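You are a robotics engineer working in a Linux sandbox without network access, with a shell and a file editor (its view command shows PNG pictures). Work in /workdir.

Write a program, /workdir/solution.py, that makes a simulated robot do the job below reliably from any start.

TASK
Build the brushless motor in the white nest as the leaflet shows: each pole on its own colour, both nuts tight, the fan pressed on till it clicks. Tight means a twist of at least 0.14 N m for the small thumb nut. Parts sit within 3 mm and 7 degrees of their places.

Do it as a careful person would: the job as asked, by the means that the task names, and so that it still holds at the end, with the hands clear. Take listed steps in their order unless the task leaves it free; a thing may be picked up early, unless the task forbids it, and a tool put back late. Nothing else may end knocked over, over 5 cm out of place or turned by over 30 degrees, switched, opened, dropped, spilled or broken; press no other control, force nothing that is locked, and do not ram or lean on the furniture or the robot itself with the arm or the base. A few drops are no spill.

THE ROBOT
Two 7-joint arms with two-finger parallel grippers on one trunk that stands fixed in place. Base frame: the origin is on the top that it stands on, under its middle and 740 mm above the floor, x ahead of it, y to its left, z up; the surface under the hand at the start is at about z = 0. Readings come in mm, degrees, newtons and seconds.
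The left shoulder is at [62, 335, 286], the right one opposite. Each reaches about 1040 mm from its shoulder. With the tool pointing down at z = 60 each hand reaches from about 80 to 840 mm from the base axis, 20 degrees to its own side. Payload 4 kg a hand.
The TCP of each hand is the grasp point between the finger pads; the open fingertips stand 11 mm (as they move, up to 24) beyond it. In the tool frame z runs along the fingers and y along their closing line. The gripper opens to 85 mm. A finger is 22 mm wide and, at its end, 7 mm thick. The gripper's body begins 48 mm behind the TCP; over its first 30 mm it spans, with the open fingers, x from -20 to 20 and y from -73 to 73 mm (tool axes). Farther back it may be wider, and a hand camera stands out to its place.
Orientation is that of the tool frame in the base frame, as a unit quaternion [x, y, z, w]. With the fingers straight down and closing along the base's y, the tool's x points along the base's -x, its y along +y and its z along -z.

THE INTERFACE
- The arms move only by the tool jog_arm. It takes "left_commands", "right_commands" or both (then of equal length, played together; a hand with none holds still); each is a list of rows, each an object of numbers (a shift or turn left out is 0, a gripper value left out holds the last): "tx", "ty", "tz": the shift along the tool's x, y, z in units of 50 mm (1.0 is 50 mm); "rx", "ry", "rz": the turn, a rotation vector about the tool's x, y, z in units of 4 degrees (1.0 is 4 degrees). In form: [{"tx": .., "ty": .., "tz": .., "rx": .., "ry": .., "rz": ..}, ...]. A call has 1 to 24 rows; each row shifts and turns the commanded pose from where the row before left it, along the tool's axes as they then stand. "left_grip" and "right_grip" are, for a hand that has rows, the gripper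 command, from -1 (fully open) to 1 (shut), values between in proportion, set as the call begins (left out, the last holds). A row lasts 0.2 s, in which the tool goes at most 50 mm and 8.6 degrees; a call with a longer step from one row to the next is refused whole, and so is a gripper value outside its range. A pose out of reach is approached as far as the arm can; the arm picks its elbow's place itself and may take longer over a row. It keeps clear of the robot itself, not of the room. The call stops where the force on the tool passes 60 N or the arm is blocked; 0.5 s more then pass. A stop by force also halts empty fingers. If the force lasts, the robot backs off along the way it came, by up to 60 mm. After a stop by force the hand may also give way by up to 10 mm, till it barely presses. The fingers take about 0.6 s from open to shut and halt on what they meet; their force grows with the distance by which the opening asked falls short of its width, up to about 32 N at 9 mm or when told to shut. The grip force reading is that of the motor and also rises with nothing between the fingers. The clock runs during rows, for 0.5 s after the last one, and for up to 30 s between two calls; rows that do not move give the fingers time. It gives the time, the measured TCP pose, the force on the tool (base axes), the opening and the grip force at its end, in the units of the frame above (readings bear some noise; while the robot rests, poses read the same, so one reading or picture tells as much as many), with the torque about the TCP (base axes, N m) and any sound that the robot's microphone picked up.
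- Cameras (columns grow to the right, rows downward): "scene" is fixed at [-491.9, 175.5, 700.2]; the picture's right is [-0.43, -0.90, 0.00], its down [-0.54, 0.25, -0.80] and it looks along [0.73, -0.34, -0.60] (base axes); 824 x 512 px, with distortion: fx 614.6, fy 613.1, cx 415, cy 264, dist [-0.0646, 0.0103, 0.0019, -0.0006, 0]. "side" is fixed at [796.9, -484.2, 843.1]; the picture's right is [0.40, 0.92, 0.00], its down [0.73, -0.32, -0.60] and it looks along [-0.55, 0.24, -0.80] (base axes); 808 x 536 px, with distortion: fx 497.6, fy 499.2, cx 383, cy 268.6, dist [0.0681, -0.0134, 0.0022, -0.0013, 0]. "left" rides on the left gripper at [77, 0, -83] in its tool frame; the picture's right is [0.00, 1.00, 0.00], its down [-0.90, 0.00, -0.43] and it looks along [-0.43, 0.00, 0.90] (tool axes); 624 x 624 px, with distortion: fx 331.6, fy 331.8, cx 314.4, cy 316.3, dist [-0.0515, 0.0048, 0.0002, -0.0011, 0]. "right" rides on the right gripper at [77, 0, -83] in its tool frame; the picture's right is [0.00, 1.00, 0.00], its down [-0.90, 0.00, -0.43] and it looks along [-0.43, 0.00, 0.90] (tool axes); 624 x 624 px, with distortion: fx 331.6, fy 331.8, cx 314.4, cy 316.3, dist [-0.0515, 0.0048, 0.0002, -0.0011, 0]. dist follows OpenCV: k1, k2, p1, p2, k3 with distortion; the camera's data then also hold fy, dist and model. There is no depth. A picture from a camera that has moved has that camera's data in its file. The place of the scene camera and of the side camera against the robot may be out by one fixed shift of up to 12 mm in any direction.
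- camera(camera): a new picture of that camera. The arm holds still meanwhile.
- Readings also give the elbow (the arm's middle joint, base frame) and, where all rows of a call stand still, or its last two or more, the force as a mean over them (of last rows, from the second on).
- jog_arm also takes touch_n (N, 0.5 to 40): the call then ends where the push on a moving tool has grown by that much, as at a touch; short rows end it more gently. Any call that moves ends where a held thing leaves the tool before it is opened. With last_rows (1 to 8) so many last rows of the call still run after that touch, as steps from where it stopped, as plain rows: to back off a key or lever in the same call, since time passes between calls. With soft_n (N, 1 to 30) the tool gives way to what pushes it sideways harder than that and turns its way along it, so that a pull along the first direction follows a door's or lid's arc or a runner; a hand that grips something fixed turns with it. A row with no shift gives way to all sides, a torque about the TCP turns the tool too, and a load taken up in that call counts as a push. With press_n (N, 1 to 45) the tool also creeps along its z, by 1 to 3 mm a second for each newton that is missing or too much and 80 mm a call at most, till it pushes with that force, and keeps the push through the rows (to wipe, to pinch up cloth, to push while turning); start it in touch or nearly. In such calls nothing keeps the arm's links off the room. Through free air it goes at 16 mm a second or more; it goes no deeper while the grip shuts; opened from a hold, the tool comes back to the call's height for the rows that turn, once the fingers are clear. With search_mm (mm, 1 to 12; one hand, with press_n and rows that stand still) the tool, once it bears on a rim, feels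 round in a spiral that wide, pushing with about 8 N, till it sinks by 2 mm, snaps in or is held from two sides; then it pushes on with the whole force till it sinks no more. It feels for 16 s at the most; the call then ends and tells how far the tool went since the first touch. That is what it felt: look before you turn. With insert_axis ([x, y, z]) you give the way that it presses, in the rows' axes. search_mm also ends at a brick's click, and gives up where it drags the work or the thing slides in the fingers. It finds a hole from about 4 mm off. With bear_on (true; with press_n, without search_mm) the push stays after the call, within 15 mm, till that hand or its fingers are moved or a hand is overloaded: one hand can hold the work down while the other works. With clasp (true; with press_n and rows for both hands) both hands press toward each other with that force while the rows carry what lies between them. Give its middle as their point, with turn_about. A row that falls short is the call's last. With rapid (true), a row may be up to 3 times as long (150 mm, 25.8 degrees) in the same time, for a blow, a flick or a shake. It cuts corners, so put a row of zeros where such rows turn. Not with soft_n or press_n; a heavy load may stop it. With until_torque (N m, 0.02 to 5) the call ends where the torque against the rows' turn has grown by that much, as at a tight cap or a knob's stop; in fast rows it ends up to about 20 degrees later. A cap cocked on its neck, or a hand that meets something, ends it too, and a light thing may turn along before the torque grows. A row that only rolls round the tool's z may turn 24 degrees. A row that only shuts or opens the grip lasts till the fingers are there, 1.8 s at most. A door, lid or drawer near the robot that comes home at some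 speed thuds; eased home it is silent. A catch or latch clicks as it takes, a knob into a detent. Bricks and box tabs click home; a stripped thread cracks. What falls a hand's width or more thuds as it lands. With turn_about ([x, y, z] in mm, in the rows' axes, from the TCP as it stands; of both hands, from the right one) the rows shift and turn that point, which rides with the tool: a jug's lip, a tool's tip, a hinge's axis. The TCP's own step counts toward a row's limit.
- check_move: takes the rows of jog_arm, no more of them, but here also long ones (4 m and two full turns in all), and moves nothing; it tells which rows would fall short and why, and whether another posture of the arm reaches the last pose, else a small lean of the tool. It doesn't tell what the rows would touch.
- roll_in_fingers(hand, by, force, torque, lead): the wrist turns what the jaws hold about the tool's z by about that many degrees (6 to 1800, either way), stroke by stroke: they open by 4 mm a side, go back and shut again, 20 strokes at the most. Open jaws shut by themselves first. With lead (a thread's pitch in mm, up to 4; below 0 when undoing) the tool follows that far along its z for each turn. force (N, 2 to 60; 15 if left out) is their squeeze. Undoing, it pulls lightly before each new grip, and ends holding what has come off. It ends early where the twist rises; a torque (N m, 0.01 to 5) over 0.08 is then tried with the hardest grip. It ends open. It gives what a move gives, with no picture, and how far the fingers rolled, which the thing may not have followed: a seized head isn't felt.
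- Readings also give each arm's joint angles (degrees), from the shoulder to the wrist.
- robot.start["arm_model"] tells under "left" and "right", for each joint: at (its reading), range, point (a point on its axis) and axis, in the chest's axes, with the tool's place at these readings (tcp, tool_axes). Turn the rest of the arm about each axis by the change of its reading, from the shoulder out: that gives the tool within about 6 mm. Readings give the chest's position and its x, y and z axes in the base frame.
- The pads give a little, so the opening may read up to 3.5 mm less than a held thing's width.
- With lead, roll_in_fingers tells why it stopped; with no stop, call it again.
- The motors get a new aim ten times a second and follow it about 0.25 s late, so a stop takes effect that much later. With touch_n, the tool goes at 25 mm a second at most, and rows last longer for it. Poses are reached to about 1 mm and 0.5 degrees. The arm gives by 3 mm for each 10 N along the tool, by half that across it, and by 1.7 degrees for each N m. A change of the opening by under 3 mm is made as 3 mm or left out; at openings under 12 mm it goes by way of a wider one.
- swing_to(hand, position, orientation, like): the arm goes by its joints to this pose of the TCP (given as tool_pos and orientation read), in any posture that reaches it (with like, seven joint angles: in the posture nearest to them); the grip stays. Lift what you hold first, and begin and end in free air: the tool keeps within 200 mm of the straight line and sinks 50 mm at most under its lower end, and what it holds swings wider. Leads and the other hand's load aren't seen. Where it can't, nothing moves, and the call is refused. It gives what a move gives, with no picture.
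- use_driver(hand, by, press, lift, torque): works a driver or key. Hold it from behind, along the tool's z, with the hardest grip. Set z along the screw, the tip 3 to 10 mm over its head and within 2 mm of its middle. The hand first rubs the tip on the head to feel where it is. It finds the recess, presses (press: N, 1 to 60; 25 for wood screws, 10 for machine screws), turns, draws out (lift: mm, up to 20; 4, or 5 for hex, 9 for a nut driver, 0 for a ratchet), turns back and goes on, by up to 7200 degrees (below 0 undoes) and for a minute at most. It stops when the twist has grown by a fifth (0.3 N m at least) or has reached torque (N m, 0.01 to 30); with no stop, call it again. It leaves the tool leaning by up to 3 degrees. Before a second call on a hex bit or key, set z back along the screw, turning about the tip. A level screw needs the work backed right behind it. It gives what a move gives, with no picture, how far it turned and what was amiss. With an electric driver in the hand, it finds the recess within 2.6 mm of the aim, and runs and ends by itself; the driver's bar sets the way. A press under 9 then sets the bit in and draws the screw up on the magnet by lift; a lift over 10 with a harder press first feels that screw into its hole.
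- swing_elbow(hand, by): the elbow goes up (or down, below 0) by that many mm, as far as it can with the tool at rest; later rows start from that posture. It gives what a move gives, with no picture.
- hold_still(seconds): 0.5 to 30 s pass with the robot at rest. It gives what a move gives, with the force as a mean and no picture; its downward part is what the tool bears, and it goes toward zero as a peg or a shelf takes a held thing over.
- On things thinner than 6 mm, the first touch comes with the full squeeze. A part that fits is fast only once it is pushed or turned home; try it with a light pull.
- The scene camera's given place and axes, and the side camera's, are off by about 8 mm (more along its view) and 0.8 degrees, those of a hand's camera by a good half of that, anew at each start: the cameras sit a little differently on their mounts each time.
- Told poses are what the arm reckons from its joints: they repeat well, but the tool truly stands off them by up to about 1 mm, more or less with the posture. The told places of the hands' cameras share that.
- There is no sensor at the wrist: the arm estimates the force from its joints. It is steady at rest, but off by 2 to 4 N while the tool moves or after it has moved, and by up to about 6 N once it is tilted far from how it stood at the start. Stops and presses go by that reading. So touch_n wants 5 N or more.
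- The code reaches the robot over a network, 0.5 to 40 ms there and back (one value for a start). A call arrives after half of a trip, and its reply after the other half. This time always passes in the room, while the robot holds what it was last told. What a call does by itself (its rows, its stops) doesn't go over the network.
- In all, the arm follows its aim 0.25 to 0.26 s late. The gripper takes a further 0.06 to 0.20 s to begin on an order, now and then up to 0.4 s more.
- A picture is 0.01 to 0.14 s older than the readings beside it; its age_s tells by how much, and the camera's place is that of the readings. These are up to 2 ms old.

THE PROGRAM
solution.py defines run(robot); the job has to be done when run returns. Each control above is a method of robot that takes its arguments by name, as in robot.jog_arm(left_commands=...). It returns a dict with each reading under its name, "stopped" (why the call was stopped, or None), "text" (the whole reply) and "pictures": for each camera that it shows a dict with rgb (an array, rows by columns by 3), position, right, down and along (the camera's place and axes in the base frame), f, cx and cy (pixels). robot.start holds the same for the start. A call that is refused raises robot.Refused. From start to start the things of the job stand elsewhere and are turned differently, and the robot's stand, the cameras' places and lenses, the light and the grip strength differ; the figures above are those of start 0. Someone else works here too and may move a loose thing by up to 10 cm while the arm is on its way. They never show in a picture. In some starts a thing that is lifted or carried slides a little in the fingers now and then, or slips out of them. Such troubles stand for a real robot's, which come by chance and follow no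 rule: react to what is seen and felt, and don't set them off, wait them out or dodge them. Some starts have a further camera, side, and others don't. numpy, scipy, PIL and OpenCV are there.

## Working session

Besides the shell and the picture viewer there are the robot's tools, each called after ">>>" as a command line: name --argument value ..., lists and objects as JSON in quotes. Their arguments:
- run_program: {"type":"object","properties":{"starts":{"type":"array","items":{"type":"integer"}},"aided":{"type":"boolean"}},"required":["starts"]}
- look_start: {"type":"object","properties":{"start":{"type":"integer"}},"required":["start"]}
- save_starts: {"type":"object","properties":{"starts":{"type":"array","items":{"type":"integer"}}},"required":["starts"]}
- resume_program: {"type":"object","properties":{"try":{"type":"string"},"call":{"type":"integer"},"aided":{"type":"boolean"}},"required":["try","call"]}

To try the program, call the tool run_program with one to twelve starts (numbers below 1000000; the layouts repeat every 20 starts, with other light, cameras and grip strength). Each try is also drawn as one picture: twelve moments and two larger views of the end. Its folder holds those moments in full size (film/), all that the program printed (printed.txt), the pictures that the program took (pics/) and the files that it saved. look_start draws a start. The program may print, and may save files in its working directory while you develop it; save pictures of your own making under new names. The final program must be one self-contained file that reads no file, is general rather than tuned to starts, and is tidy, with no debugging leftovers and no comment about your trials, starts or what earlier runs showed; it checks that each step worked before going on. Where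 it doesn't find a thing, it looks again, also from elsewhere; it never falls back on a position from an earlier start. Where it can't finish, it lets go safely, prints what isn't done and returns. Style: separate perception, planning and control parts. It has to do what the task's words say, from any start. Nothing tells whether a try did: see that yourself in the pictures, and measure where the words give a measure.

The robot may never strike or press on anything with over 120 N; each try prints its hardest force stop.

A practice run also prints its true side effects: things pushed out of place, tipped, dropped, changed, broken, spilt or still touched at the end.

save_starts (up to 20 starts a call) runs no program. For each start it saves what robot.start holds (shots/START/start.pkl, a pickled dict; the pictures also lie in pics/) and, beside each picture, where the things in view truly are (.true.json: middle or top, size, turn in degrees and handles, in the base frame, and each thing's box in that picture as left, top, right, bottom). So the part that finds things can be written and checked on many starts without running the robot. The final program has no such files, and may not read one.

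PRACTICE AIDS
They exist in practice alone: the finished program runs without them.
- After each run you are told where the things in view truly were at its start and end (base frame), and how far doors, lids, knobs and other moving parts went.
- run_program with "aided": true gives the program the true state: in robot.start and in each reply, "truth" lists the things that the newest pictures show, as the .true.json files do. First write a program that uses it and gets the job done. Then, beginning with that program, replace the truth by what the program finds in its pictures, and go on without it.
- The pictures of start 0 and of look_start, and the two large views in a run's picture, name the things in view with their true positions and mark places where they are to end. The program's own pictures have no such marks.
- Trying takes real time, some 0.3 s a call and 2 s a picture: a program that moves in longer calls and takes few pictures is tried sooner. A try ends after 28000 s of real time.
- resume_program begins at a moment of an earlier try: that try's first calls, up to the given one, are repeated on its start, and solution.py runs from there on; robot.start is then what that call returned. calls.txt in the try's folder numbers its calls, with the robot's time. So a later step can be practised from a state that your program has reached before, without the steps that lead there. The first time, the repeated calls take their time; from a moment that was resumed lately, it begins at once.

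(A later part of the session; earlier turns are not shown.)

```bash
cd /workdir; cat src/d_plan.py; cat tmp/why.py; cat tmp/y2.py
```

```text
# ======================================================================================
# Planning: postures, clear ways, grips and free places
# ======================================================================================

class Kinematics:
    """One arm's joints, from the model that the robot tells at the start."""

    def __init__(self, start, side):
        model = start["arm_model"][side]
        chest = Pose(start["chest position"], squared_up(np.array(start["chest axes"]).T))
        self.sign = 1 if side == "left" else -1
        self.at = np.array(model["at"])
        self.limits = np.array(model["range"]) + vec(4, 4, 4, 10, 4, 4, 8)[:, None] * (1, -1)
        self.limits[3, 1] += 6
        self.points = chest @ model["point"]
        self.axes = np.array(model["axis"]) @ chest.R.T
        self.axes /= norm(self.axes)[:, None]
        self.tool = chest @ Pose(model["tcp"], squared_up(np.array(model["tool_axes"]).T))
        self.shoulder = vec(*self.points[0, :2], self.points[1, 2])
        self.lengths = norm(np.diff([*self.points[1::2], self.tool.p], axis=0))
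        self.shunned = []           # postures to which no way was found

    def forward(self, joints):
        """The tool pose, and a point on each joint's axis with that axis."""
        link, points, axes = Pose(), [], []
        for point, axis, turn in zip(self.points, self.axes, joints - self.at):
            points.append(link @ point)
            axes.append(link.R @ axis)
            link = link @ Pose().turned(rot(*(axis * turn)), point)
        return link @ self.tool, np.array(points), np.array(axes)

    def posture(self, tool):
        """Joint angles with the elbow on top and off all limits, or None where there are none."""
        upper, fore, hand = self.lengths
        wrist = tool.p - hand * tool.R[:, 2] - self.shoulder
        span = norm(wrist)
        if not upper - fore < span < upper + fore:
            return None
        lift = np.arccos((upper ** 2 + span ** 2 - fore ** 2) / (2 * upper * span))
        bend = np.arccos((span ** 2 - upper ** 2 - fore ** 2) / (2 * upper * fore))
        joints = np.degrees(vec(-self.sign * np.arctan2(wrist[1], wrist[0]), np.arccos(wrist[2] / span) - lift,
                                0, bend, 0, 0, 0))
        straight, _, axes = self.forward(joints)
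        lean = np.cross(straight.R[:, 2], tool.R[:, 2])
        joints[4] = wrap(np.degrees(np.arctan2(lean @ np.cross(axes[4], axes[5]), lean @ axes[5])), 180)
        straight, _, axes = self.forward(joints)
        joints[5] = np.degrees(np.arctan2(lean @ axes[5], straight.R[:, 2] @ tool.R[:, 2]))
        bent, _, axes = self.forward(joints)
        joints[6] = rotvec(tool.R @ bent.R.T) @ axes[6]
        return self.posture_near(tool, joints, vec(1, 1, 0.05, 1, 1, 1, 1))

    def posture_near(self, tool, joints, mobility=np.ones(7)):
        """The posture for a pose that the arm comes to from the given one."""
        for _ in range(15):
            now, points, axes = self.forward(joints)
            error = np.r_[tool.p - now.p, 300 * np.radians(rotvec(tool.R @ now.R.T))]
            if norm(error) < 1:
                joints = wrap(joints)
                return joints if np.all((self.limits[:, 0] < joints) & (joints < self.limits[:, 1])) else None
            slope = np.r_[np.cross(axes, now.p - points).T, 300 * axes.T] * mobility
            change = mobility * np.degrees(slope.T @ np.linalg.solve(slope @ slope.T + 25 * np.eye(6), error))
            joints = joints + change * min(1, 25 / np.abs(change).max())
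        return None

    def strain(self, joints):
        """A cost for postures near the limits, where the arm moves less truly."""
        beyond = np.maximum(vec(joints[3] - 132, 35 - joints[3], abs(joints[5]) - 100, abs(joints[6]) - 150), 0)
        return beyond @ (1, 0.3, 0.6, 0.3)

    def can_use(self, joints):
        return joints is not None and all(np.abs(joints - other).max() > 15 for other in self.shunned)


HAND_BODY = np.concatenate([
    loft((-48, -20, 20, -30, 30), (-70, -32, 32, -42, 42), (-100, -38, 38, -42, 42), step=10),
    loft((-83, 58, 98, -16, 16), (-116, 38, 98, -16, 16), step=10),
    loft((-135, 30, 80, -48, 48), (-172, 30, 80, -48, 48), step=12),
    *(circle(46, z, n=20) for z in range(-110, -300, -15))])
ARM_RADIUS = 52.0


@functools.cache
def hand_shape(opening):
    """Points on the fingers and on the rest of the hand, in the tool frame."""
    tip, half = fingertip(opening), opening / 2
    pad = loft((tip, -6, 6, half, half + 7), (tip - 1.5, -9.6, 9.6, half, half + 7),
               (tip - 5, -11, 11, half, half + 7), (tip - 38, -11, 11, half, half + 7), step=6)
    bone = loft((tip - 6, -7.5, 7.5, half + 7, half + 13.5), (tip - 38, -7.5, 7.5, half + 7, half + 13.5))
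    wide = 68 + opening / 11
    links = loft((tip - 39, -16, 16, half + 2, half + 33), (tip - 52, -20, 20, half, half + 40),
                 (-62, -20, 20, 10, wide), (-90, -20, 20, 10, wide - 8))
    finger = np.r_[pad, bone]
    return np.r_[finger, finger * (1, -1, 1)], np.r_[links, links * (1, -1, 1), HAND_BODY]


class Sweeper:
    """Tells how near an arm, its hand and the load in it come to the obstacles."""

    def __init__(self, arm, obstacles, opening, load=np.zeros((0, 3))):
        self.arm, self.obstacles = arm, obstacles
        self.shape = np.concatenate([*hand_shape(round(opening)), load])
        self.centres = np.array([b.pose @ (0, 0, (b.z0 + b.z1) / 2) for b in obstacles])
        self.sizes = np.array([np.hypot(norm(b.half) + b.radius, (b.z1 - b.z0) / 2) for b in obstacles])

    def gap(self, points, radius=0.0):
        """The least distance of balls round these points from the obstacles, up to 60 mm."""
        outside = np.maximum(np.maximum(points.min(0) - self.centres, self.centres - points.max(0)), 0)
        near = np.nonzero(norm(outside) - self.sizes - radius < 60)[0]
        return min([60.0, *(self.obstacles[k].distance(points).min() - radius for k in near)])

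    def at_pose(self, tool):
        return self.gap(tool @ self.shape)

    def at_posture(self, joints):
        tool, points, _ = self.arm.forward(joints)
        links = np.r_[np.linspace(points[2], points[3], 5), np.linspace(points[3], points[5], 9)]
        hand = tool @ self.shape
        return min(self.gap(hand), self.gap(links, ARM_RADIUS), hand[:, 2].min())

    def along_line(self, start, end):
        count = int(norm(end.p - start.p) / 12) + 2
        return min(self.at_pose(Pose(p, start.R)) for p in np.linspace(start.p, end.p, count))

    def swing_is_clear(self, start, end):
        """Whether a move by the joints keeps its distance, as far as its ends let it; from a tight spot it must lead away."""
        first = self.at_posture(start)
        margin = np.clip(min(first, self.at_posture(end)) - 4, 6, 24)
        count = int(np.max(np.abs(end - start) * (1, 1, 1, 0.7, 0.4, 0.5, 0.2)) / 2.5) + 2
        shares = sorted(np.linspace(0, 1, count), key=lambda share: abs(share - 0.5))
        return all(self.at_posture(start + share * (end - start)) >= min(margin, first - 1 + 60 * share) for share in shares)


def swing_time(start, end):
    return 1.5 + np.abs(end - start).max() / 20


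def split_swing(arm, start, goal, end):
    """Cuts a swing into legs so nearly straight that the robot takes them by the joints alone."""
    for count in itertools.count(1):
        postures = np.linspace(start, end, 2 * count + 1)
        poses = [arm.forward(joints)[0] for joints in postures]
        places = np.array([pose.p for pose in poses])
        bulges = places[1::2] - (places[:-2:2] + places[2::2]) / 2
        if norm(bulges).max() < 120 and bulges[:, 2].min() > -25:
            return [*zip(poses[2:-1:2], postures[2:-1:2]), (goal, end)]


def plan_way(sweeper, here, joints, goal):
    """The quickest clear way to a pose, as legs (pose, posture); straight legs have no posture."""
    arm = sweeper.arm
    last = arm.posture(goal)
    if last is None or sweeper.at_pose(goal) < 1.5:
        return None

    def stops_over(pose, solve):
        margin = min(sweeper.at_pose(pose) - 1, 6)
        for away in (UP, -pose.R[:, 2])[:1 + (pose.tilt < 165)]:
            for length in (30, 60, 100, 150, 220):
                stop = pose.shifted(length * away)
                posture = solve(stop)
                if posture is None or sweeper.along_line(pose, stop) < margin:
                    break
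                yield stop, posture, 1 + length / 100

    starts = [(here, joints, 0.0), *stops_over(here, lambda pose: arm.posture_near(pose, joints))]
    ends = [(goal, last, 0.0), *stops_over(goal, arm.posture)]
    vias = []
    for pose, radius, z in itertools.product((here, goal), (170, 260, 400), (260, 380)):
        via = pointing_down(arm.shoulder + radius * heading(bearing_of(pose.p - arm.shoulder)), pose.yaw).at_height(z)
        if z >= min(here.p[2], goal.p[2]):
            vias.append((via, arm.posture(via), None))
    for posture, lift in itertools.product((joints, last), (12, 25, 45)):
        lifted = posture - vec(0, lift, 0, 0, 0, 0, 0)
        vias.append((arm.forward(lifted)[0], lifted, None))
    vias = [via for via in vias if via[1] is not None and sweeper.at_posture(via[1]) > 24]
    stops = starts + vias + ends
    queue = [(stop[2], (k,)) for k, stop in enumerate(starts)]
    heapq.heapify(queue)
    reached = set()
    while queue:
        time, way = heapq.heappop(queue)
        posture = stops[way[-1]][1]
        if way[-1] in reached or (len(way) > 1 and not sweeper.swing_is_clear(stops[way[-2]][1], posture)):
            continue
        reached.add(way[-1])
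        if way[-1] >= len(starts) + len(vias):
            legs = [(stops[way[0]][0], None)] * (way[0] > 0) + [stops[k][:2] for k in way[1:]]
            return legs + [(goal, None)] * (legs[-1][0] is not goal)
        for k in range(len(starts), len(stops)):
            heapq.heappush(queue, (time + swing_time(posture, stops[k][1]) + (stops[k][2] or 0), (*way, k)))
    return None


PAD_DEPTH = 6.0             # from a fingertip to the point of the pad that a pinch names
LEVELS = (1.0, 5.6, 10.6)   # heights at which the fingertips clear the mat, the tray and the nest's plate
PITCHES = (0, 10, -10, 20, -20, 30, -30, 40, -40, 50, 60, 70)


class Grip:
    """One way to take a thing: a pinch, the side the camera is on, and the tool's pitch.

    The fingers open by `spare` more than the pinch, and keep above the thing's floor and above `level`.
    """

    def __init__(self, pinch, side, pitch, spare=16.0, level=1.0):
        self.pinch, self.side, self.pitch, self.level = pinch, side, pitch, level
        self.opening = min(pinch.width + spare, 85)

    def contact(self, thing):
        """The middle of the pinch, at the height of its lower end."""
        return thing.pose @ self.pinch.centre - abs(thing.pose.R[2] @ self.pinch.axis) * self.pinch.width / 2 * UP

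    def tool(self, thing):
        yaw = bearing_of(thing.pose.R @ self.pinch.axis) + 90 * self.side + self.pinch.skew
        tool = pointing_down(self.contact(thing), yaw, self.pitch) @ Pose((0, 0, PAD_DEPTH - fingertip(self.pinch.width)))
        lowest = (tool @ hand_shape(round(self.pinch.width))[0])[:, 2].min()
        return tool.raised(max(0, thing.bottom + 1 - lowest, self.level - lowest))

    def approach(self, thing):
        """The pose from which the hand looks at the thing and then goes straight to it."""
        tool = self.tool(thing)
        return tool @ Pose((0, 0, (tool.inv @ thing.points)[:, 2].min() - fingertip(self.opening) - 35))

    def held(self, thing, tool):
        """The thing in the frame of a tool that has closed on it."""
        pose = tool.inv @ thing.pose
        centre, axis = pose @ self.pinch.centre, pose.R @ self.pinch.axis
        lean = np.cross(axis * np.sign(axis[1]), (0, 1, 0))
        lean *= np.degrees(np.arcsin(norm(lean))) / max(norm(lean), 1e-9)
        return Thing(thing.kind, pose.turned(rot(*lean), centre).shifted(-centre * (0, 1, 0)))

    def tighter(self, thing):
        """The same grip for a cramped place: less open, and then less deep."""
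        for level in LEVELS if self.pinch.width and not self.pinch.skew else ():
            if level == 1 or 2 < self.contact(thing)[2] - level < PAD_DEPTH + 4:
                yield Grip(self.pinch, self.side, self.pitch, 7, level)


def grips_on(thing, pinches, pitches):
    """The grips whose fingers close about level; a round part offers one that is quite so."""
    slope = 0.62 if thing.kind.period > 30 else 0.14
    return [Grip(pinch, side, pitch) for pinch in pinches for side in (1, -1) for pitch in pitches
            if abs((thing.pose.R @ pinch.axis)[2]) < slope]


def rate_grip(scene, arm, thing, grip):
    """(how awkward it is, the posture for it, the grip as the place allows it); or None."""
    tool, approach = grip.tool(thing), grip.approach(thing)
    postures = list(itertools.takewhile(arm.can_use, map(arm.posture, (tool, approach, tool.raised(30)))))
    if len(postures) < 3 or np.ptp(postures, axis=0)[6] > 40:
        return None
    obstacles = scene.obstacles(arm, without=[thing])
    for penalty, grip in enumerate((grip, *grip.tighter(thing))):
        tool = grip.tool(thing)
        fingers, body = (tool @ points for points in hand_shape(round(grip.opening)))
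        sweeper = Sweeper(arm, obstacles, grip.opening)
        if min(distance_to(thing.blocks, body).min(), body[:, 2].min() - 2) < 3 or sweeper.at_pose(tool) < 1.5:
            continue
        gap = min(sweeper.along_line(tool, approach), sweeper.at_posture(postures[1]),
                  Sweeper(arm, obstacles, grip.pinch.width).along_line(tool, tool.raised(30)))
        if gap >= 1.5:
            sight = sweeper.gap(np.linspace(approach @ CAMERA_PLACE, thing.middle, 25)[:-3])
            unknown = np.mean((fingers[:, 2] < 10) & ~grid_at(scene.bare, fingers))
            return (sum(map(arm.strain, postures[:2])) + abs(grip.pitch) / 5 + 2 * max(0, 10 - gap) + 6 * penalty + abs(grip.pinch.skew) / 2
                    + 0.7 * max(0, 12 - sight) + 40 * unknown), postures[1], grip
    return None


class Seat:
    """Where a part ends, in the nest's frame.

    Coming down, it may first touch `entry` above that, and it must come to within `play` of it.
    A seat that is `late` is filled after the others of its step.
    """

    def __init__(self, kind, p, entry, play=2.8, yaw=0.0, late=False):
        self.kind, self.pose, self.entry, self.play, self.late = kind, upright(p, yaw), entry, play, late

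    def poses(self, nest):
        return [nest @ self.pose @ upright((0, 0, 0), yaw) for yaw in range(0, 360, self.kind.period)]

    def adjoins(self, other):
        """Whether both are the seats of poles, and next to each other."""
        return {self.kind, other.kind} <= set(POLES.values()) and 1 < norm(self.pose.p - other.pose.p) < 25


def leaflet_steps(pockets):
    """The seats of each step of the leaflet, for a front flange with pockets of these colours."""
< truncated lines 289-292 >
...NT_FLANGE, (0, 0, NEST_TOP), 6)], poles, [Seat(ROTOR, (0, 0, 14), 62)],
            [Seat(RING, (0, 0, 72), 42)], [Seat(HOUSING, (0, 0, 40), 44)], [Seat(BEARING, (0, 0, 86.5), 27.5, 25.2)],
            [Seat(REAR_FLANGE, (0, 0, 89), 25)], nuts, [Seat(FAN, (0, 0, 104), 10, 5)]]


def overlap(held):
    """About how far a held part reaches in between the pads; it can sink no more than that and stay."""
    return np.clip(fingertip(held.kind.width) - held.points[:, 2].min(), 1, 30)


def hover_pose(scene, held, pose):
    """The tool pose from which a held part goes straight down to `pose`."""
    points = pose @ held.kind.points
    top = max([0.0, *(block.points[:, 2].max() for block in scene.obstacles()
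                      if block.z1 < 150 and block.distance((points * (1, 1, 0) + block.points[-1] * UP)).min() < 25)])
    return (pose @ held.pose.inv).raised(max(top - points[:, 2].min(), 0) + max(overlap(held), 15))


def put_cost(scene, arm, held, pose, opening, least_gap=8.0):
    """How awkward it is to bring a held part to a pose, with the posture above it; or None."""
    tool, hover = pose @ held.pose.inv, hover_pose(scene, held, pose)
    postures = [arm.posture(tool), arm.posture(hover)]
    if not all(map(arm.can_use, postures)) or abs(postures[0][6] - postures[1][6]) > 40:
        return None
    sweeper = Sweeper(arm, scene.obstacles(arm, without=scene.built if held.kind in (*POLES.values(), BEARING) else ()), opening)
    gap = min(sweeper.along_line(tool, hover), sweeper.at_posture(postures[1]))
    if gap < least_gap:
        return None
    return sum(map(arm.strain, postures)) + 2 * max(0, least_gap + 6 - gap), postures[1]


class Plan:
    """A hand takes a thing by a grip, or pushes it, and brings it to a pose: its seat or a stop on the way."""

    def __init__(self, cost, hand, thing, grip, pose, seat=None):
        self.cost, self.hand, self.thing, self.grip, self.pose, self.seat = cost, hand, thing, grip, pose, seat
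        self.pushes = grip.opening == 0


def cheapest(plans):
    return min(plans, key=lambda plan: plan.cost, default=None)


def rated_grips(scene, hand, thing, grips):
    """(cost, posture, grip, the thing as held) for the grips that can be done, cheapest first."""
    rated = []
    for cost, posture, grip in filter(None, (rate_grip(scene, hand.arm, thing, grip) for grip in grips)):
        rated.append((cost + swing_time(hand.joints, posture) / 3, posture, grip, grip.held(thing, grip.tool(thing))))
    return sorted(rated, key=lambda item: item[0])


def plans_to_seat(scene, hand, thing, seat):
    """The ways to bring a part to its seat in one carry."""
    if not thing.stands and thing.kind is not ROTOR:
        return
    ends = {}
    for cost, posture, grip, held in rated_grips(scene, hand, thing, grips_on(thing, thing.kind.holds, (0,) if thing.stands else PITCHES)):
        for pose in seat.poses(scene.nest):
            tool = pose @ held.pose.inv
            key = tuple(np.round(tool.R, 1).ravel())
            if key not in ends:
                ends[key] = put_cost(scene, hand.arm, held, pose, grip.pinch.width + 6, least_gap=0.5)
            if ends[key] is not None:
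                yield Plan(cost + ends[key][0] + swing_time(posture, ends[key][1]) / 1.5, hand, thing, grip, pose, seat)


def free_places(scene, arm, thing, count=8):
    """A few places on the bare mat with room round them, in easy reach and near the thing."""
    room = CELL * ndimage.distance_transform_edt(ndimage.binary_closing(scene.bare))
    places = grid_places()[::10, ::10].reshape(-1, 3)
    room = np.minimum(grid_at(room, places), distance_to(scene.obstacles(arm, without=[thing]), places + 5 * UP))
    room -= norm(thing.points - thing.middle).max()
    reach = norm(places[:, :2] - arm.shoulder[:2])
    costs = (norm(places - thing.middle) + norm(places - scene.nest.p)) / 60 + np.maximum(70 - room, 0) / 4
    costs[(room < 22) | (reach < 290) | (reach > 640)] = np.inf
    for _ in range(count):
        k = costs.argmin()
        if np.isfinite(costs[k]):
            yield places[k], costs[k]
            costs[norm(places - places[k]) < 70] = np.inf


def plans_to_stop(scene, hand, thing, tilt):
    """The ways to set a part down on a free place, in a rough order of their cost.

    It is let go tilted so far from upright, or else as it lies.
    """
    def stance_in(grip):
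        held = grip.held(thing, grip.tool(thing))
        for R in [thing.pose.R] if tilt is None else [rot(*(turn * grip.pinch.axis)) for turn in (tilt, -tilt)]:
            tool = thing.kind.resting(R) @ held.pose.inv
            if tool.R[2, 2] < -0.3 and abs(tool.R[2, 1]) < 0.62 and (tool @ hand_shape(round(grip.opening))[1])[:, 2].min() > 5:
                return thing.kind.resting(R)
        return None

    rated = rated_grips(scene, hand, thing, filter(stance_in, grips_on(thing, thing.kind.pinches, PITCHES)))
    stops = itertools.product([item for item in rated if stance_in(item[2])][:4], free_places(scene, hand.arm, thing))
    for (cost, posture, grip, held), (place, place_cost) in sorted(stops, key=lambda stop: stop[0][0] + stop[1][1]):
        plans, stance = [], stance_in(grip)
        for yaw in range(0, 360, 30):
            pose = upright(place, yaw) @ stance
            end = put_cost(scene.with_moved(thing, None), hand.arm, held, pose, grip.opening)
            if end is not None:
                plans.append(Plan(cost + place_cost + end[0] + swing_time(posture, end[1]) / 1.5, hand, thing, grip, pose))
        yield from sorted(plans, key=lambda plan: plan.cost)[:5 if thing.kind.period > 30 or stance.tilt > 80 else 1]


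def landing(kind, pose):
    """Where a part comes to rest that is let go in this pose: a leaning one falls onto its foot."""
    if not 6 < pose.tilt < 80:
        return pose
    points, lean = pose @ kind.points, np.cross(pose.R[:, 2], UP)
    edge = points[points[:, 2] < points[:, 2].min() + 0.5].mean(0)
    return pose.turned(rot(*(pose.tilt * lean / norm(lean))), edge).at_height(edge[2])


def places_aside(scene, hand):
    """The poses on free places at which a hand's load would rest as it did before."""
    thing = Thing(hand.load.kind, hand.pose @ hand.load.pose)
    return [upright(place, yaw) @ hand.stance for place, _ in free_places(scene, hand.arm, thing) for yaw in range(0, 360, 30)]


def easiest_end(scene, hand, poses):
    """Of these poses the one to which a hand brings its load most easily, or None."""
    ends = [(end[0] + swing_time(hand.joints, end[1]), pose) for pose in poses
            if (end := put_cost(scene, hand.arm, hand.load, pose, hand.opening + 8, least_gap=0.5))]
    return min(ends, key=lambda end: end[0], default=(0, None))[1]


def plans_to_turn_over(scene, hand, thing):
    """The ways to lay an upside-down part on its side or, if it is too flat, to lean it so that it falls onto its foot."""
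    for tilt in (90,) if thing.kind.height > thing.kind.width / 2 and thing.pose.tilt > 135 else (50, 60, 70):
        for plan in itertools.islice(plans_to_stop(scene, hand, thing, tilt), 4):
            plan.cost += tilt / 2
            yield plan


def plans_by_stops(scene, hands, thing, seat, stops):
    """The first carries of the ways that, after so many stops, bring a part to its seat or turn it over."""
    overturned = thing.pose.tilt > 100
    for hand in hands:
        if stops == 0:
            yield from plans_to_turn_over(scene, hand, thing) if overturned else plans_to_seat(scene, hand, thing, seat)
            continue
        found, tilt = 0, 90 if thing.kind is ROTOR else None if stops > 1 or overturned else 0
        for plan in itertools.islice(plans_to_stop(scene, hand, thing, tilt), 15):
            later = scene.with_moved(thing, plan.pose)
            rest = cheapest(itertools.islice(plans_by_stops(later, hands, later.loose[-1], seat, stops - 1), 3 if stops > 1 else 999))
            if rest is not None:
                plan.cost += rest.cost
                yield plan
                found += 1
                if found == 3:
                    break


def ways_are_clear(scene, plan):
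    """Whether the hand can come to the thing and carry it off; if not, the more cramped end is shunned."""
    hand, arm, grip = plan.hand, plan.hand.arm, plan.grip
    approach, tool = grip.approach(plan.thing), grip.tool(plan.thing)
    if not plan_way(Sweeper(arm, scene.obstacles(arm), grip.opening), hand.pose, hand.joints, approach):
        arm.shunned.append(arm.posture(approach))
        return False
    if plan.pushes:
        return True
    scene, held = scene.with_moved(plan.thing, None), grip.held(plan.thing, tool)
    sweeper = Sweeper(arm, scene.obstacles(arm), grip.pinch.width, held.points)
    lifted, hover = tool.raised(30), hover_pose(scene, held, plan.pose)
    if not plan_way(sweeper, lifted, arm.posture(lifted), hover):
        arm.shunned.append(min(arm.posture(lifted), arm.posture(hover), key=sweeper.at_posture))
        return False
    return True


def plans_to_make_room(scene, hands, thing):
    """The carries that take a loose neighbour away from a thing; the nearer it is, the better."""
    for other, hand in itertools.product(scene.loose, hands):
        gap = distance_to(other.blocks, thing.points).min()
        if other is not thing and gap < 40 and not (other.kind is ROTOR and other.stands):
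            for plan in itertools.islice(plans_to_stop(scene, hand, other, None), 1):
                plan.cost += 3 * gap
                yield plan


def plans_to_push(scene, hands, thing):
    """The ways to push a thing into the open with the back of the shut fingers."""
    offsets = (thing.points - thing.middle) * (1, 1, 0)
    for hand, angle, length in itertools.product(hands, range(0, 360, 20), (40, 70, 100)):
        way, sweeper = heading(angle), Sweeper(hand.arm, scene.obstacles(hand.arm, without=[thing]), 0)
        gaps = [sweeper.gap(thing.points + shift * way) for shift in range(0, length + 1, 10)]
        if gaps[-1] < 20 or min(gaps) < min(gaps[0], 2) - 1 or not grid_at(scene.bare, thing.middle + (length + 30) * way):
            continue
        behind = thing.middle * (1, 1, 0) + ((offsets @ way).min() - 16) * way
        ahead = thing.points[(np.abs(offsets @ heading(angle + 90)) < 11) & (offsets @ way < 0), 2]
        for level, side in itertools.product([level + 1 for level in LEVELS if level == 1 or np.any(ahead > level + 7)], (1, -1)):
            grip = Grip(Pinch(thing.pose.inv @ (behind + (level + PAD_DEPTH) * UP), way @ thing.pose.R, 0), side, 0, 0)
            start, rated = grip.tool(thing), rate_grip(scene, hand.arm, thing, grip)
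            end = start.shifted(length * way)
            if rated and hand.arm.can_use(hand.arm.posture_near(end, rated[1])) and sweeper.along_line(start, end) >= 1.5:
                yield Plan(rated[0] + length / 4 + level - min(gaps[-1], 40) / 4, hand, thing, grip, thing.pose.shifted(length * way))


def plan_carry(scene, hands, busy, seats):
    """The next carry towards filling one of these seats; a change of hands costs a little."""
    wanted = [(thing, seat) for seat in seats for thing in scene.loose if thing.kind is seat.kind]
    means = [*(functools.partial(plans_by_stops, scene, hands, stops=stops) for stops in (0, 1, 2)),
             lambda thing, _: plans_to_make_room(scene, hands, thing), lambda thing, _: plans_to_push(scene, hands, thing)]
    for plans_for in means:
        for _ in range(12):
            plans = [plan for thing, seat in wanted for plan in plans_for(thing, seat)]
            if not plans:
                break
            plan = min(plans, key=lambda plan: plan.cost + 8 * (plan.hand is not busy))
            if ways_are_clear(scene, plan):
                return plan
    return None


import sys; sys.path.insert(0,'/workdir/dev')
from drops2 import *
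from old import state, views_of, seats_of
def why(scene,arm,thing,grip):
    tool, approach = grip.tool(thing), grip.approach(thing)
    postures = list(itertools.takewhile(arm.can_use, map(arm.posture, (tool, approach, tool.raised(30)))))
    if len(postures) < 3 or np.ptp(postures, axis=0)[6] > 40: return 'reach'
    obstacles = scene.obstacles(arm, without=[thing]); out=''
    for penalty, grip in enumerate((grip, *grip.tighter(thing))):
        tool = grip.tool(thing)
        fingers, body = (tool @ points for points in hand_shape(round(grip.opening)))
        sweeper = Sweeper(arm, obstacles, grip.opening)
        out+=f' [body-thing {distance_to(thing.blocks, body).min():.1f} body z {body[:,2].min():.1f} fing z {fingers[:,2].min():.1f} at {sweeper.at_pose(tool):.1f} line {sweeper.along_line(tool, approach):.1f} post {sweeper.at_posture(postures[1]):.1f} lift {Sweeper(arm, obstacles, grip.pinch.width).along_line(tool, tool.raised(30)):.1f}]'
    return out
def report(job,th,pitches=(0,30,50,-30)):
    for h in job.hands:
        h.arm.shunned=[]
        for g in grips_on(th,th.kind.pinches,pitches):
            w=why(job.scene,h.arm,th,g)
            if w!='reach': print(h.side[0],g.pinch.width,g.pinch.centre,g.pinch.skew,g.side,g.pitch,w)
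import sys,time,collections; sys.path.insert(0,'/workdir/dev')
from off import *
class H:
    def __init__(s,arm): s.arm=arm; s.side='left' if arm.sign>0 else 'right'; s.joints=arm.posture(pointing_down(arm.shoulder+400*heading(-40*arm.sign),180-40*arm.sign).at_height(300)); s.pose=arm.forward(s.joints)[0]
def setup(n):
  f=f'/workdir/tmp/scene{n}.pkl'
  V,ts,d,arms=load_raw(n)
  import trial
  if os.path.exists(f): sc=pickle.load(open(f,'rb'))
  else:
    S=[v for v in V if v.tag=='survey']
    sc=Scene(ts.shoulders); sc.nest,sc.leaflet=ts.nest,ts.leaflet
    miss=sc.find_parts(S,[])
    for k in miss: sc.loose+=[t for t in ts.loose if t.kind is k and not any(t.overlaps(o) for o in sc.loose)]
    pickle.dump(sc,open(f,'wb'))
  return sc,[H(a) for a in arms],arms
if __name__=='__main__':
 for n in map(int,sys.argv[1:]):
  sc,hands,arms=setup(n); busy=hands[0]; T=0; print('==',n,flush=True)
  for step in leaflet_steps(list(PAINTS)):
    step=list(step)
    while step:
      t0=time.time(); p=plan_carry(sc,hands,busy,[q for q in step if not q.late] or step); dt=time.time()-t0; T+=dt
      if p is None: print(f' | NONE {step[0].kind.name} {dt:.0f}s',flush=True); break
      busy=p.hand; seat=p.thing; p.final=p.seat; sh=sum(len(a.shunned) for a in arms)
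      if not p.final or p.cost>30 or dt>8 or sh: print(f' | {seat.kind.name} {p.hand.arm.sign} {p.thing.middle[:2].astype(int)} t{p.thing.pose.tilt:.0f}->{p.pose.p[:2].astype(int)} t{p.pose.tilt:.0f} pitch{p.grip.pitch} w{p.grip.pinch.width}/{p.grip.opening:.0f} lev{p.grip.level} c{p.cost:.0f} {dt:.0f}s shun {sh}',flush=True)
      if p.final: sc.loose.remove(p.thing); sc.seated[p.seat]=Thing(seat.kind,p.pose); step.remove(p.seat)
      for a in arms: a.shunned=[]
      p.thing.pose=landing(seat.kind,p.pose)
  print(f'[{T:.0f}s]',flush=True)
```

```bash
cd /workdir; cat src/c_models.py; cat dev/old.py
```

```text
# ======================================================================================
# Perception: what the parts look like. Each has its origin in the middle of its foot.
# ======================================================================================

NEST_TOP = 32.0
STUD_X = 36.0
POLE_RADIUS = 19.0          # from the motor's axis to the middle of a pole
PAINTS = {"red": RED, "yellow": YELLOW, "blue": BLUE}
ON_ITS_SIDE, UPSIDE_DOWN = rot(y=90), rot(x=180)


class Pinch:
    """Where on a part the fingers may close: the pads' middle, their line and the width.

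    Fingers that come turned by `skew` turn the part into line as they close.
    """

    def __init__(self, centre, axis, width, skew=0.0):
        self.centre, self.axis, self.width, self.skew = vec(*centre), axis, width, skew


def all_round(z, width, x=0.0):
    return [Pinch((x, 0, z), heading(angle), width) for angle in range(0, 180, 15)]


class Kind:
    """A kind of thing: the outlines that it shows, its rough shape, and where to grip it.

    It is fitted by one of its `holds`; `others` serve to move it about. It looks the same
    when turned by `period`. Besides upright, it may come to rest as in `lying`. Where other
    outlines show once it is built in, or when it lies on its side, `top` and `side` give them.
    """

    def __init__(self, name, model, blocks, holds=(), others=(), count=1, period=15, lying=(), top=None, side=None):
        self.name, self.model, self.blocks, self.count, self.period = name, model, blocks, count, period
        self.top, self.side = top or model, side or model
        self.holds, self.pinches = holds, [*holds, *others]
        self.points = np.concatenate([block.points for block in blocks])
        self.height, self.width = self.points[:, 2].max(), np.ptp(self.points[:, 1])
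        self.stances = [self.resting(R) for R in (np.eye(3), *lying)]

    def outlines(self, pose):
        return self.side if 45 < pose.tilt < 135 else self.model

    def resting(self, R):
        """The pose in which it rests on the level 0, turned by R, with its middle over the origin."""
        return Pose(R @ UP * (-self.height / 2, -self.height / 2, 0) - (self.points @ R.T)[:, 2].min() * UP, R)


class Thing:
    """A thing of some kind at some pose."""

    def __init__(self, kind, pose):
        self.kind, self.pose = kind, pose

    @property
    def blocks(self):
        return [block.at(self.pose) for block in self.kind.blocks]

    @property
    def points(self):
        return self.pose @ self.kind.points

    @property
    def solids(self):
        return [block.points for block in self.blocks]

    @property
    def middle(self):
        return self.pose @ (0, 0, self.kind.height / 2)

    @property
    def bottom(self):
        return self.points[:, 2].min()

    @property
    def stands(self):
        return self.pose.tilt < 6

    def overlaps(self, other):
        """Whether the two would take up the same place on the bench."""
        hulls = [cv2.convexHull(thing.points[:, :2].astype(np.float32)) for thing in (self, other)]
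        return cv2.intersectConvexConvex(*hulls)[0] > 0.25 * min(map(cv2.contourArea, hulls))


def near_side(points, eye):
    return np.sum(points * (eye - points) * (1, 1, 0), 1) > 0


def seen_from(low, high):
    """Picks the points from which the eye is so many degrees above the part's level."""
    def where(points, eye):
        elevation = np.degrees(np.arcsin((eye[2] - points[:, 2]) / norm(eye - points)))
        return (low <= elevation) & (elevation <= high)
    return where


ABOVE, BESIDE, BELOW = seen_from(30, 90), seen_from(-45, 40), seen_from(-90, -30)


def nest_kind():
    outlines, blocks = [], []
    section = ((0, 0), (5.9, 0), (5.9, 6), (2, 6), (0, 4.1))
    for x, y in itertools.product((1, -1), repeat=2):
        pose = upright((28.5 * x, 14.6 * y, NEST_TOP), bearing_of(heading(54.3) * (x, y, 0)))
        outlines.append(Outline(pose @ [(out, end, z) for out, z in section for end in (-7.95, 7.95)], DARK))
        blocks.append(Block(0, 0, 6, 3, (3, 8), pose, BLACK))
    return Kind("nest", outlines, [*blocks, Block(47, 0, NEST_TOP, paint=GREY), Block(0, 0, 9, half=(59, 52), paint=GREY)],
                period=180)


def diamond(z0, z1):
    return np.r_[cylinder(28, z0, z1), cylinder(7, z0, z1, STUD_X), cylinder(7, z0, z1, -STUD_X)]


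def diamond_blocks(height):
    return [Block(radius, 0, height, half=(half, 0), paint=GREY) for radius, half in ((28, 0), (18, 18), (7, STUD_X))]


def front_flange_kind():
    floor, rim = 8.2, 14.0

    def in_pocket(points, eye):
        return (np.abs(wrap(np.degrees(np.arctan2(points[:, 1], points[:, 0])), 60)) > 9) & ABOVE(points, eye)

    def mid_rib(points, eye):
        return (np.abs(norm(points[:, :2]) - 18) < 3.2) & ABOVE(points, eye)

    posts = [Block(radius, z0, z1, x, paint=paint) for x in (STUD_X, -STUD_X)
             for radius, z0, z1, paint in ((5, 8, 57, GREY), (3, 57, 73, 0))]
    hiders = [post.points for post in posts]
    outlines = [Outline(cylinder(12.8, floor, rim - 1), dull, in_pocket, hiders),
                Outline(circle(23.4, floor), vivid, lambda *seen: in_pocket(*seen) & ~near_side(*seen), hiders),
                Outline(circle(23.7, rim), vivid, lambda *seen: in_pocket(*seen) & near_side(*seen), hiders)]
    for angle in range(0, 360, 60):
        rib = np.r_[box(12, 24, -1.0, 1.0, floor, rim - 1), box(12, 24, -0.4, 0.4, rim, rim)]
        outlines.append(Outline(rib @ rot(z=angle).T, dull, mid_rib, hiders))
    base, not_above = diamond(0, 8), seen_from(-90, 30)
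    outlines += [Outline(solid, PALE, not_above, [base])
                 for solid in (cylinder(24.5, 8, rim), cylinder(3.1, 8, 57, STUD_X), cylinder(3.1, 8, 57, -STUD_X))]
    blocks = [Block(24, 8, 10, paint=RED | YELLOW | BLUE), Block(13, 8, rim), *diamond_blocks(8), *posts]
    return Kind("front flange", outlines, blocks, [Pinch((0, 0, 7.2), heading(90), 56)],
                all_round(48, 9.5, STUD_X) + all_round(48, 9.5, -STUD_X), period=180, lying=[rot(y=111) @ rot(z=90)])


def wedge(inner, outer, gap, z0, z1):
    """A piece of a pole, which fills a sixth of a ring; its x runs outwards."""
    end = np.radians(30) - np.arcsin(gap / outer)
    half = inner * np.tan(np.radians(30)) - gap / np.cos(np.radians(30))
    arc = [(outer * np.cos(a), outer * np.sin(a)) for a in np.linspace(-end, end, 9)]
    return prism(arc + [(inner, half), (inner, -half)], z0, z1) - (POLE_RADIUS, 0, 0)


def pole_kind(colour):
    def cap_shows(points, eye):
        return near_side(points, eye) | (eye[2] > 32) | (points[:, 2] > 32.2)

    def foot_shows(points, eye):
        broadside = (eye[2] < 0.5 * norm(eye[:2])) & (points[:, 2] < 7.4)
        return (near_side(points, eye) | (eye[2] < 7) | broadside) & (eye[2] < 1.2 * norm(eye[:2]))

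    cap = wedge(13, 24.8, 0.35, 32, 36)
    foot = np.r_[wedge(13.5, 23.3, 1.4, 0, 6), wedge(13, 24.8, 0.35, 6, 7.6)]
    outlines = [Outline(cap, HUES[colour], cap_shows), Outline(foot, HUES[colour], foot_shows)]
    blocks = [Block(4, z0, z1, half=(2, 8), paint=paint)
              for z0, z1, paint in ((32, 36, PAINTS[colour]), (0, 7, PAINTS[colour]), (7, 32, GREY | BLACK | COPPER))]
    others = [*(Pinch((0, 0, 22), heading(0), 12, skew) for skew in (0, 20, -20)),
              *(Pinch((2.6, 0, z), heading(90), 24) for z in (22, 27, 15)),
              *(Pinch((x, 0, 18), UP, 36) for x in (2.5, -2.5))]
    return Kind(colour + " pole", outlines, blocks, [Pinch((0, 0, 32), heading(0), 12)], others,
                count=2, period=360, lying=[*(ON_ITS_SIDE @ rot(z=roll) for roll in (0, 180, 120, -120)), UPSIDE_DOWN],
                top=[Outline(cap, HUES[colour], lambda points, _: points[:, 2] > 35.9)])


def rotor_kind():
    magnet, sleeve, collar = cylinder(11.4, 33, 55.5), cylinder(7, 26, 33), cylinder(3.3, 56, 72.5)
    outlines = [Outline(magnet, DARK, seen_from(40, 90)), Outline(magnet, DARK, BESIDE, [sleeve, collar]),
                Outline(sleeve, brassy, BESIDE, [magnet]), Outline(collar, PALE, BESIDE, [magnet]),
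                Outline(cylinder(2.35, 0, 28), PALE, BESIDE, [sleeve]), Outline(cylinder(2.35, 70, 100), PALE, BESIDE, [collar])]
    blocks = [Block(11.5, 33, 56, paint=BLACK), Block(7, 26, 33, paint=YELLOW), Block(4.2, 56, 72.5), Block(3, 0, 26), Block(3, 72.5, 100)]
    return Kind("rotor", outlines, blocks, all_round(84, 6), [*all_round(44.5, 23), *all_round(14, 6)], lying=[ON_ITS_SIDE],
                top=[Outline(circle(4.5, 70), LIGHT, near_side),
                     Outline(cylinder(2.8, 72, 100), DARK, lambda points, _: abs(points[:, 2] - 86.5) < 11.5)])


def rear_flange_kind():
    outlines = [Outline(diamond(9, 9), PALE, ABOVE), Outline(diamond(0, 0), PALE, BELOW),
                Outline(circle(4.35, 9), DARK, ABOVE), Outline(circle(5.1, 4.5), DARK, BELOW), Outline(circle(12.3, 0), DARK, BELOW)]
    outlines += [Outline(circle(r, z, x), DARK, where) for x in (STUD_X, -STUD_X) for r, z, where in ((2.9, 9, ABOVE), (3.7, 0, BELOW))]
    return Kind("rear flange", outlines, diamond_blocks(9), [Pinch((0, 0, 7.5), heading(90), 56)],
                [Pinch((0, 0, 4.5), heading(90 + angle), 56) for angle in (-25, 25)], period=180, lying=[UPSIDE_DOWN])


def nut_kind():
    def far_side(points, eye):
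        """The near wall mirrors the mat."""
        return ~near_side(points, eye) & ~BESIDE(points, eye)

    head, boss = cylinder(9.75, 4.2, 12.7), cylinder(5.8, 0, 4.2)
    outlines = [Outline(head, HUES["yellow"], far_side, [boss]), Outline(head, brassy, BESIDE, [boss]),
                Outline(boss, brassy, behind=[head]), Outline(circle(2.65, 13), DARK, ABOVE), Outline(circle(3.1, 1.8), DARK, BELOW),
                *(Outline(circle(6.1, z), measure, lambda *seen: BELOW(*seen) & near_side(*seen)) for z, measure in ((1, LIGHT), (4.5, DARK)))]
    return Kind("thumb nut", outlines, [Block(10, 4, 13, paint=YELLOW), Block(5.7, 0, 4, paint=YELLOW)], all_round(9.5, 20),
                count=2, lying=[ON_ITS_SIDE, UPSIDE_DOWN], side=[Outline(head, olive, behind=[boss]), Outline(boss, olive, behind=[head])])


NEST = nest_kind()
FRONT_FLANGE = front_flange_kind()
POLES = {colour: pole_kind(colour) for colour in PAINTS}
ROTOR, REAR_FLANGE, NUT = rotor_kind(), rear_flange_kind(), nut_kind()
RING = Kind("connection ring", [Outline(cylinder(23.9, 3.8, 10.6), WARM), Outline(circle(7, 10.8), DARK, ABOVE), Outline(circle(13.6, 10.8), DARK, ABOVE),
                                Outline(circle(8.9, 0), DARK, BELOW), Outline(circle(11.2, 0), LIGHT, BELOW)],
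            [Block(24, 4, 11.5, paint=COPPER), Block(11.5, 0, 4)], all_round(10, 48), period=30, lying=[UPSIDE_DOWN])
HOUSING = Kind("housing", [Outline(cylinder(28, 0, 47.6), DARK)], [Block(28, 0, 48, paint=BLACK)], all_round(24, 56),
               [*all_round(36, 56), Pinch((-19, 0, 24), UP, 48)], lying=[ON_ITS_SIDE])
BEARING = Kind("bearing", [Outline(circle(r, z), measure, where) for r, measure in ((9.2, DARK), (5.4, LIGHT))
                           for z, where in ((7, seen_from(20, 90)), (0, seen_from(-90, -20)))],
               [Block(11, 0, 7, paint=GREY | BLACK)], all_round(7.2, 22), lying=[ON_ITS_SIDE])
FAN = Kind("fan", [Outline(cylinder(21.9, 0, 2), PALE, lambda *seen: near_side(*seen) | BELOW(*seen)),
                   Outline(circle(3.1, 1), DARK, BELOW)],
           [Block(22, 0, 8, paint=GREY), Block(21, 8, 15)], all_round(7.2, 44), lying=[UPSIDE_DOWN])
KINDS = [FRONT_FLANGE, *POLES.values(), ROTOR, RING, HOUSING, BEARING, REAR_FLANGE, NUT, FAN]

STAND_TOP = 6.0
STAND = Kind("stand", [Outline(box(-25, 25, -25, 25, 0, STAND_TOP), PALE), Outline(cylinder(11.4, 38, 61.5), DARK)],
             [Block(0, 0, STAND_TOP, half=(25, 25), paint=GREY), Block(14, 0, 34)], period=90)
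TRAY = Kind("tray", [Outline(box(-82.5, 82.5, -54.5, 54.5, 0, 4), PALE)], [Block(0, 0, 4, half=(82.5, 54.5), paint=GREY)], period=180)
TRAY_RIMS = [Block(0, 0, 9, half=(15, 8.5), pose=Pose((x, y, 0))) for x in (-51, 0, 51) for y in (-28.5, 28.5)]
SLOPE = Pose(R=rot(y=-60))
LEAFLET = Kind("leaflet", [Outline(SLOPE @ box(0, 306, -210, 210, 0, 0), PALE)], [Block(0, -120, 0, 153, (153, 210), SLOPE)])
MAST_BLOCKS = [Block(46, 0, 46, -7), Block(36, 46, 92, -3), Block(8, 90, 117, -28, (73, 15)), Block(33, 88, 123, -78),
               Block(20, 0, 700, pose=Pose((0, 0, 100), rot(y=-14.5)))]


"""offline access to a practice run without shots.pkl"""
from drops import *
import json
def state(run, n): return pickle.load(open(rundir(run) + f'/st/{n}.pkl', 'rb'))['job']
def views_of(run, job, a, b):
    d = rundir(run); rows = {int(l.split()[0]): l for l in open(d + '/moves.txt')}; out = []
    calls = [k for k in range(1, max(rows) + 2) if k not in rows]
    files = sorted((f for f in glob.glob(d + '/pics/*.json') if not os.path.basename(f).startswith('000')), key=lambda f: int(os.path.basename(f).split('_')[0]))
    for n, f in zip(calls, files):
        if a <= n <= b:
            side = f[:-5].split('_')[-1]; pic = json.load(open(f)); pic['rgb'] = cv2.imread(f[:-5] + '.png')[..., ::-1].copy(); m = job.hands[side == 'right'].mount
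            last = rows[max(k for k in rows if k < n and rows[k].split()[2] == side[0])]
            v = View(pic, m, camera_pose(pic) @ m.told.inv, float(re.search(r' w (\S+)', last).group(1))); v.n = n; v.side = side; out.append(v)
    return out
def seats_of(job, name): return [s for seats in job.steps for s in seats if s.kind.name == name]
def shots_of(run, a, b):
    d = rundir(run); L = pickle.load(open(d + '/light.pkl', 'rb')); out = []
    files = sorted((f for f in glob.glob(d + '/pics/*.json') if not os.path.basename(f).startswith('000')), key=lambda f: int(os.path.basename(f).split('_')[0]))
    mounts = {}
    for (n, side, pose, opening, true, truth), f in zip(L['shots'], files):
        if a <= n <= b:
            pic = json.load(open(f)); pic['rgb'] = cv2.imread(f[:-5] + '.png')[..., ::-1].copy()
            m = mounts.setdefault(side, Mount(pose.inv @ camera_pose(pic))); m.true = true
            v = View(pic, m, pose, opening); v.n, v.side, v.truth = n, side, truth; out.append(v)
    return out
def fits_of(run, n): return [f for f in pickle.load(open(rundir(run) + '/light.pkl', 'rb'))['fits'] if f['n'] == n]
```

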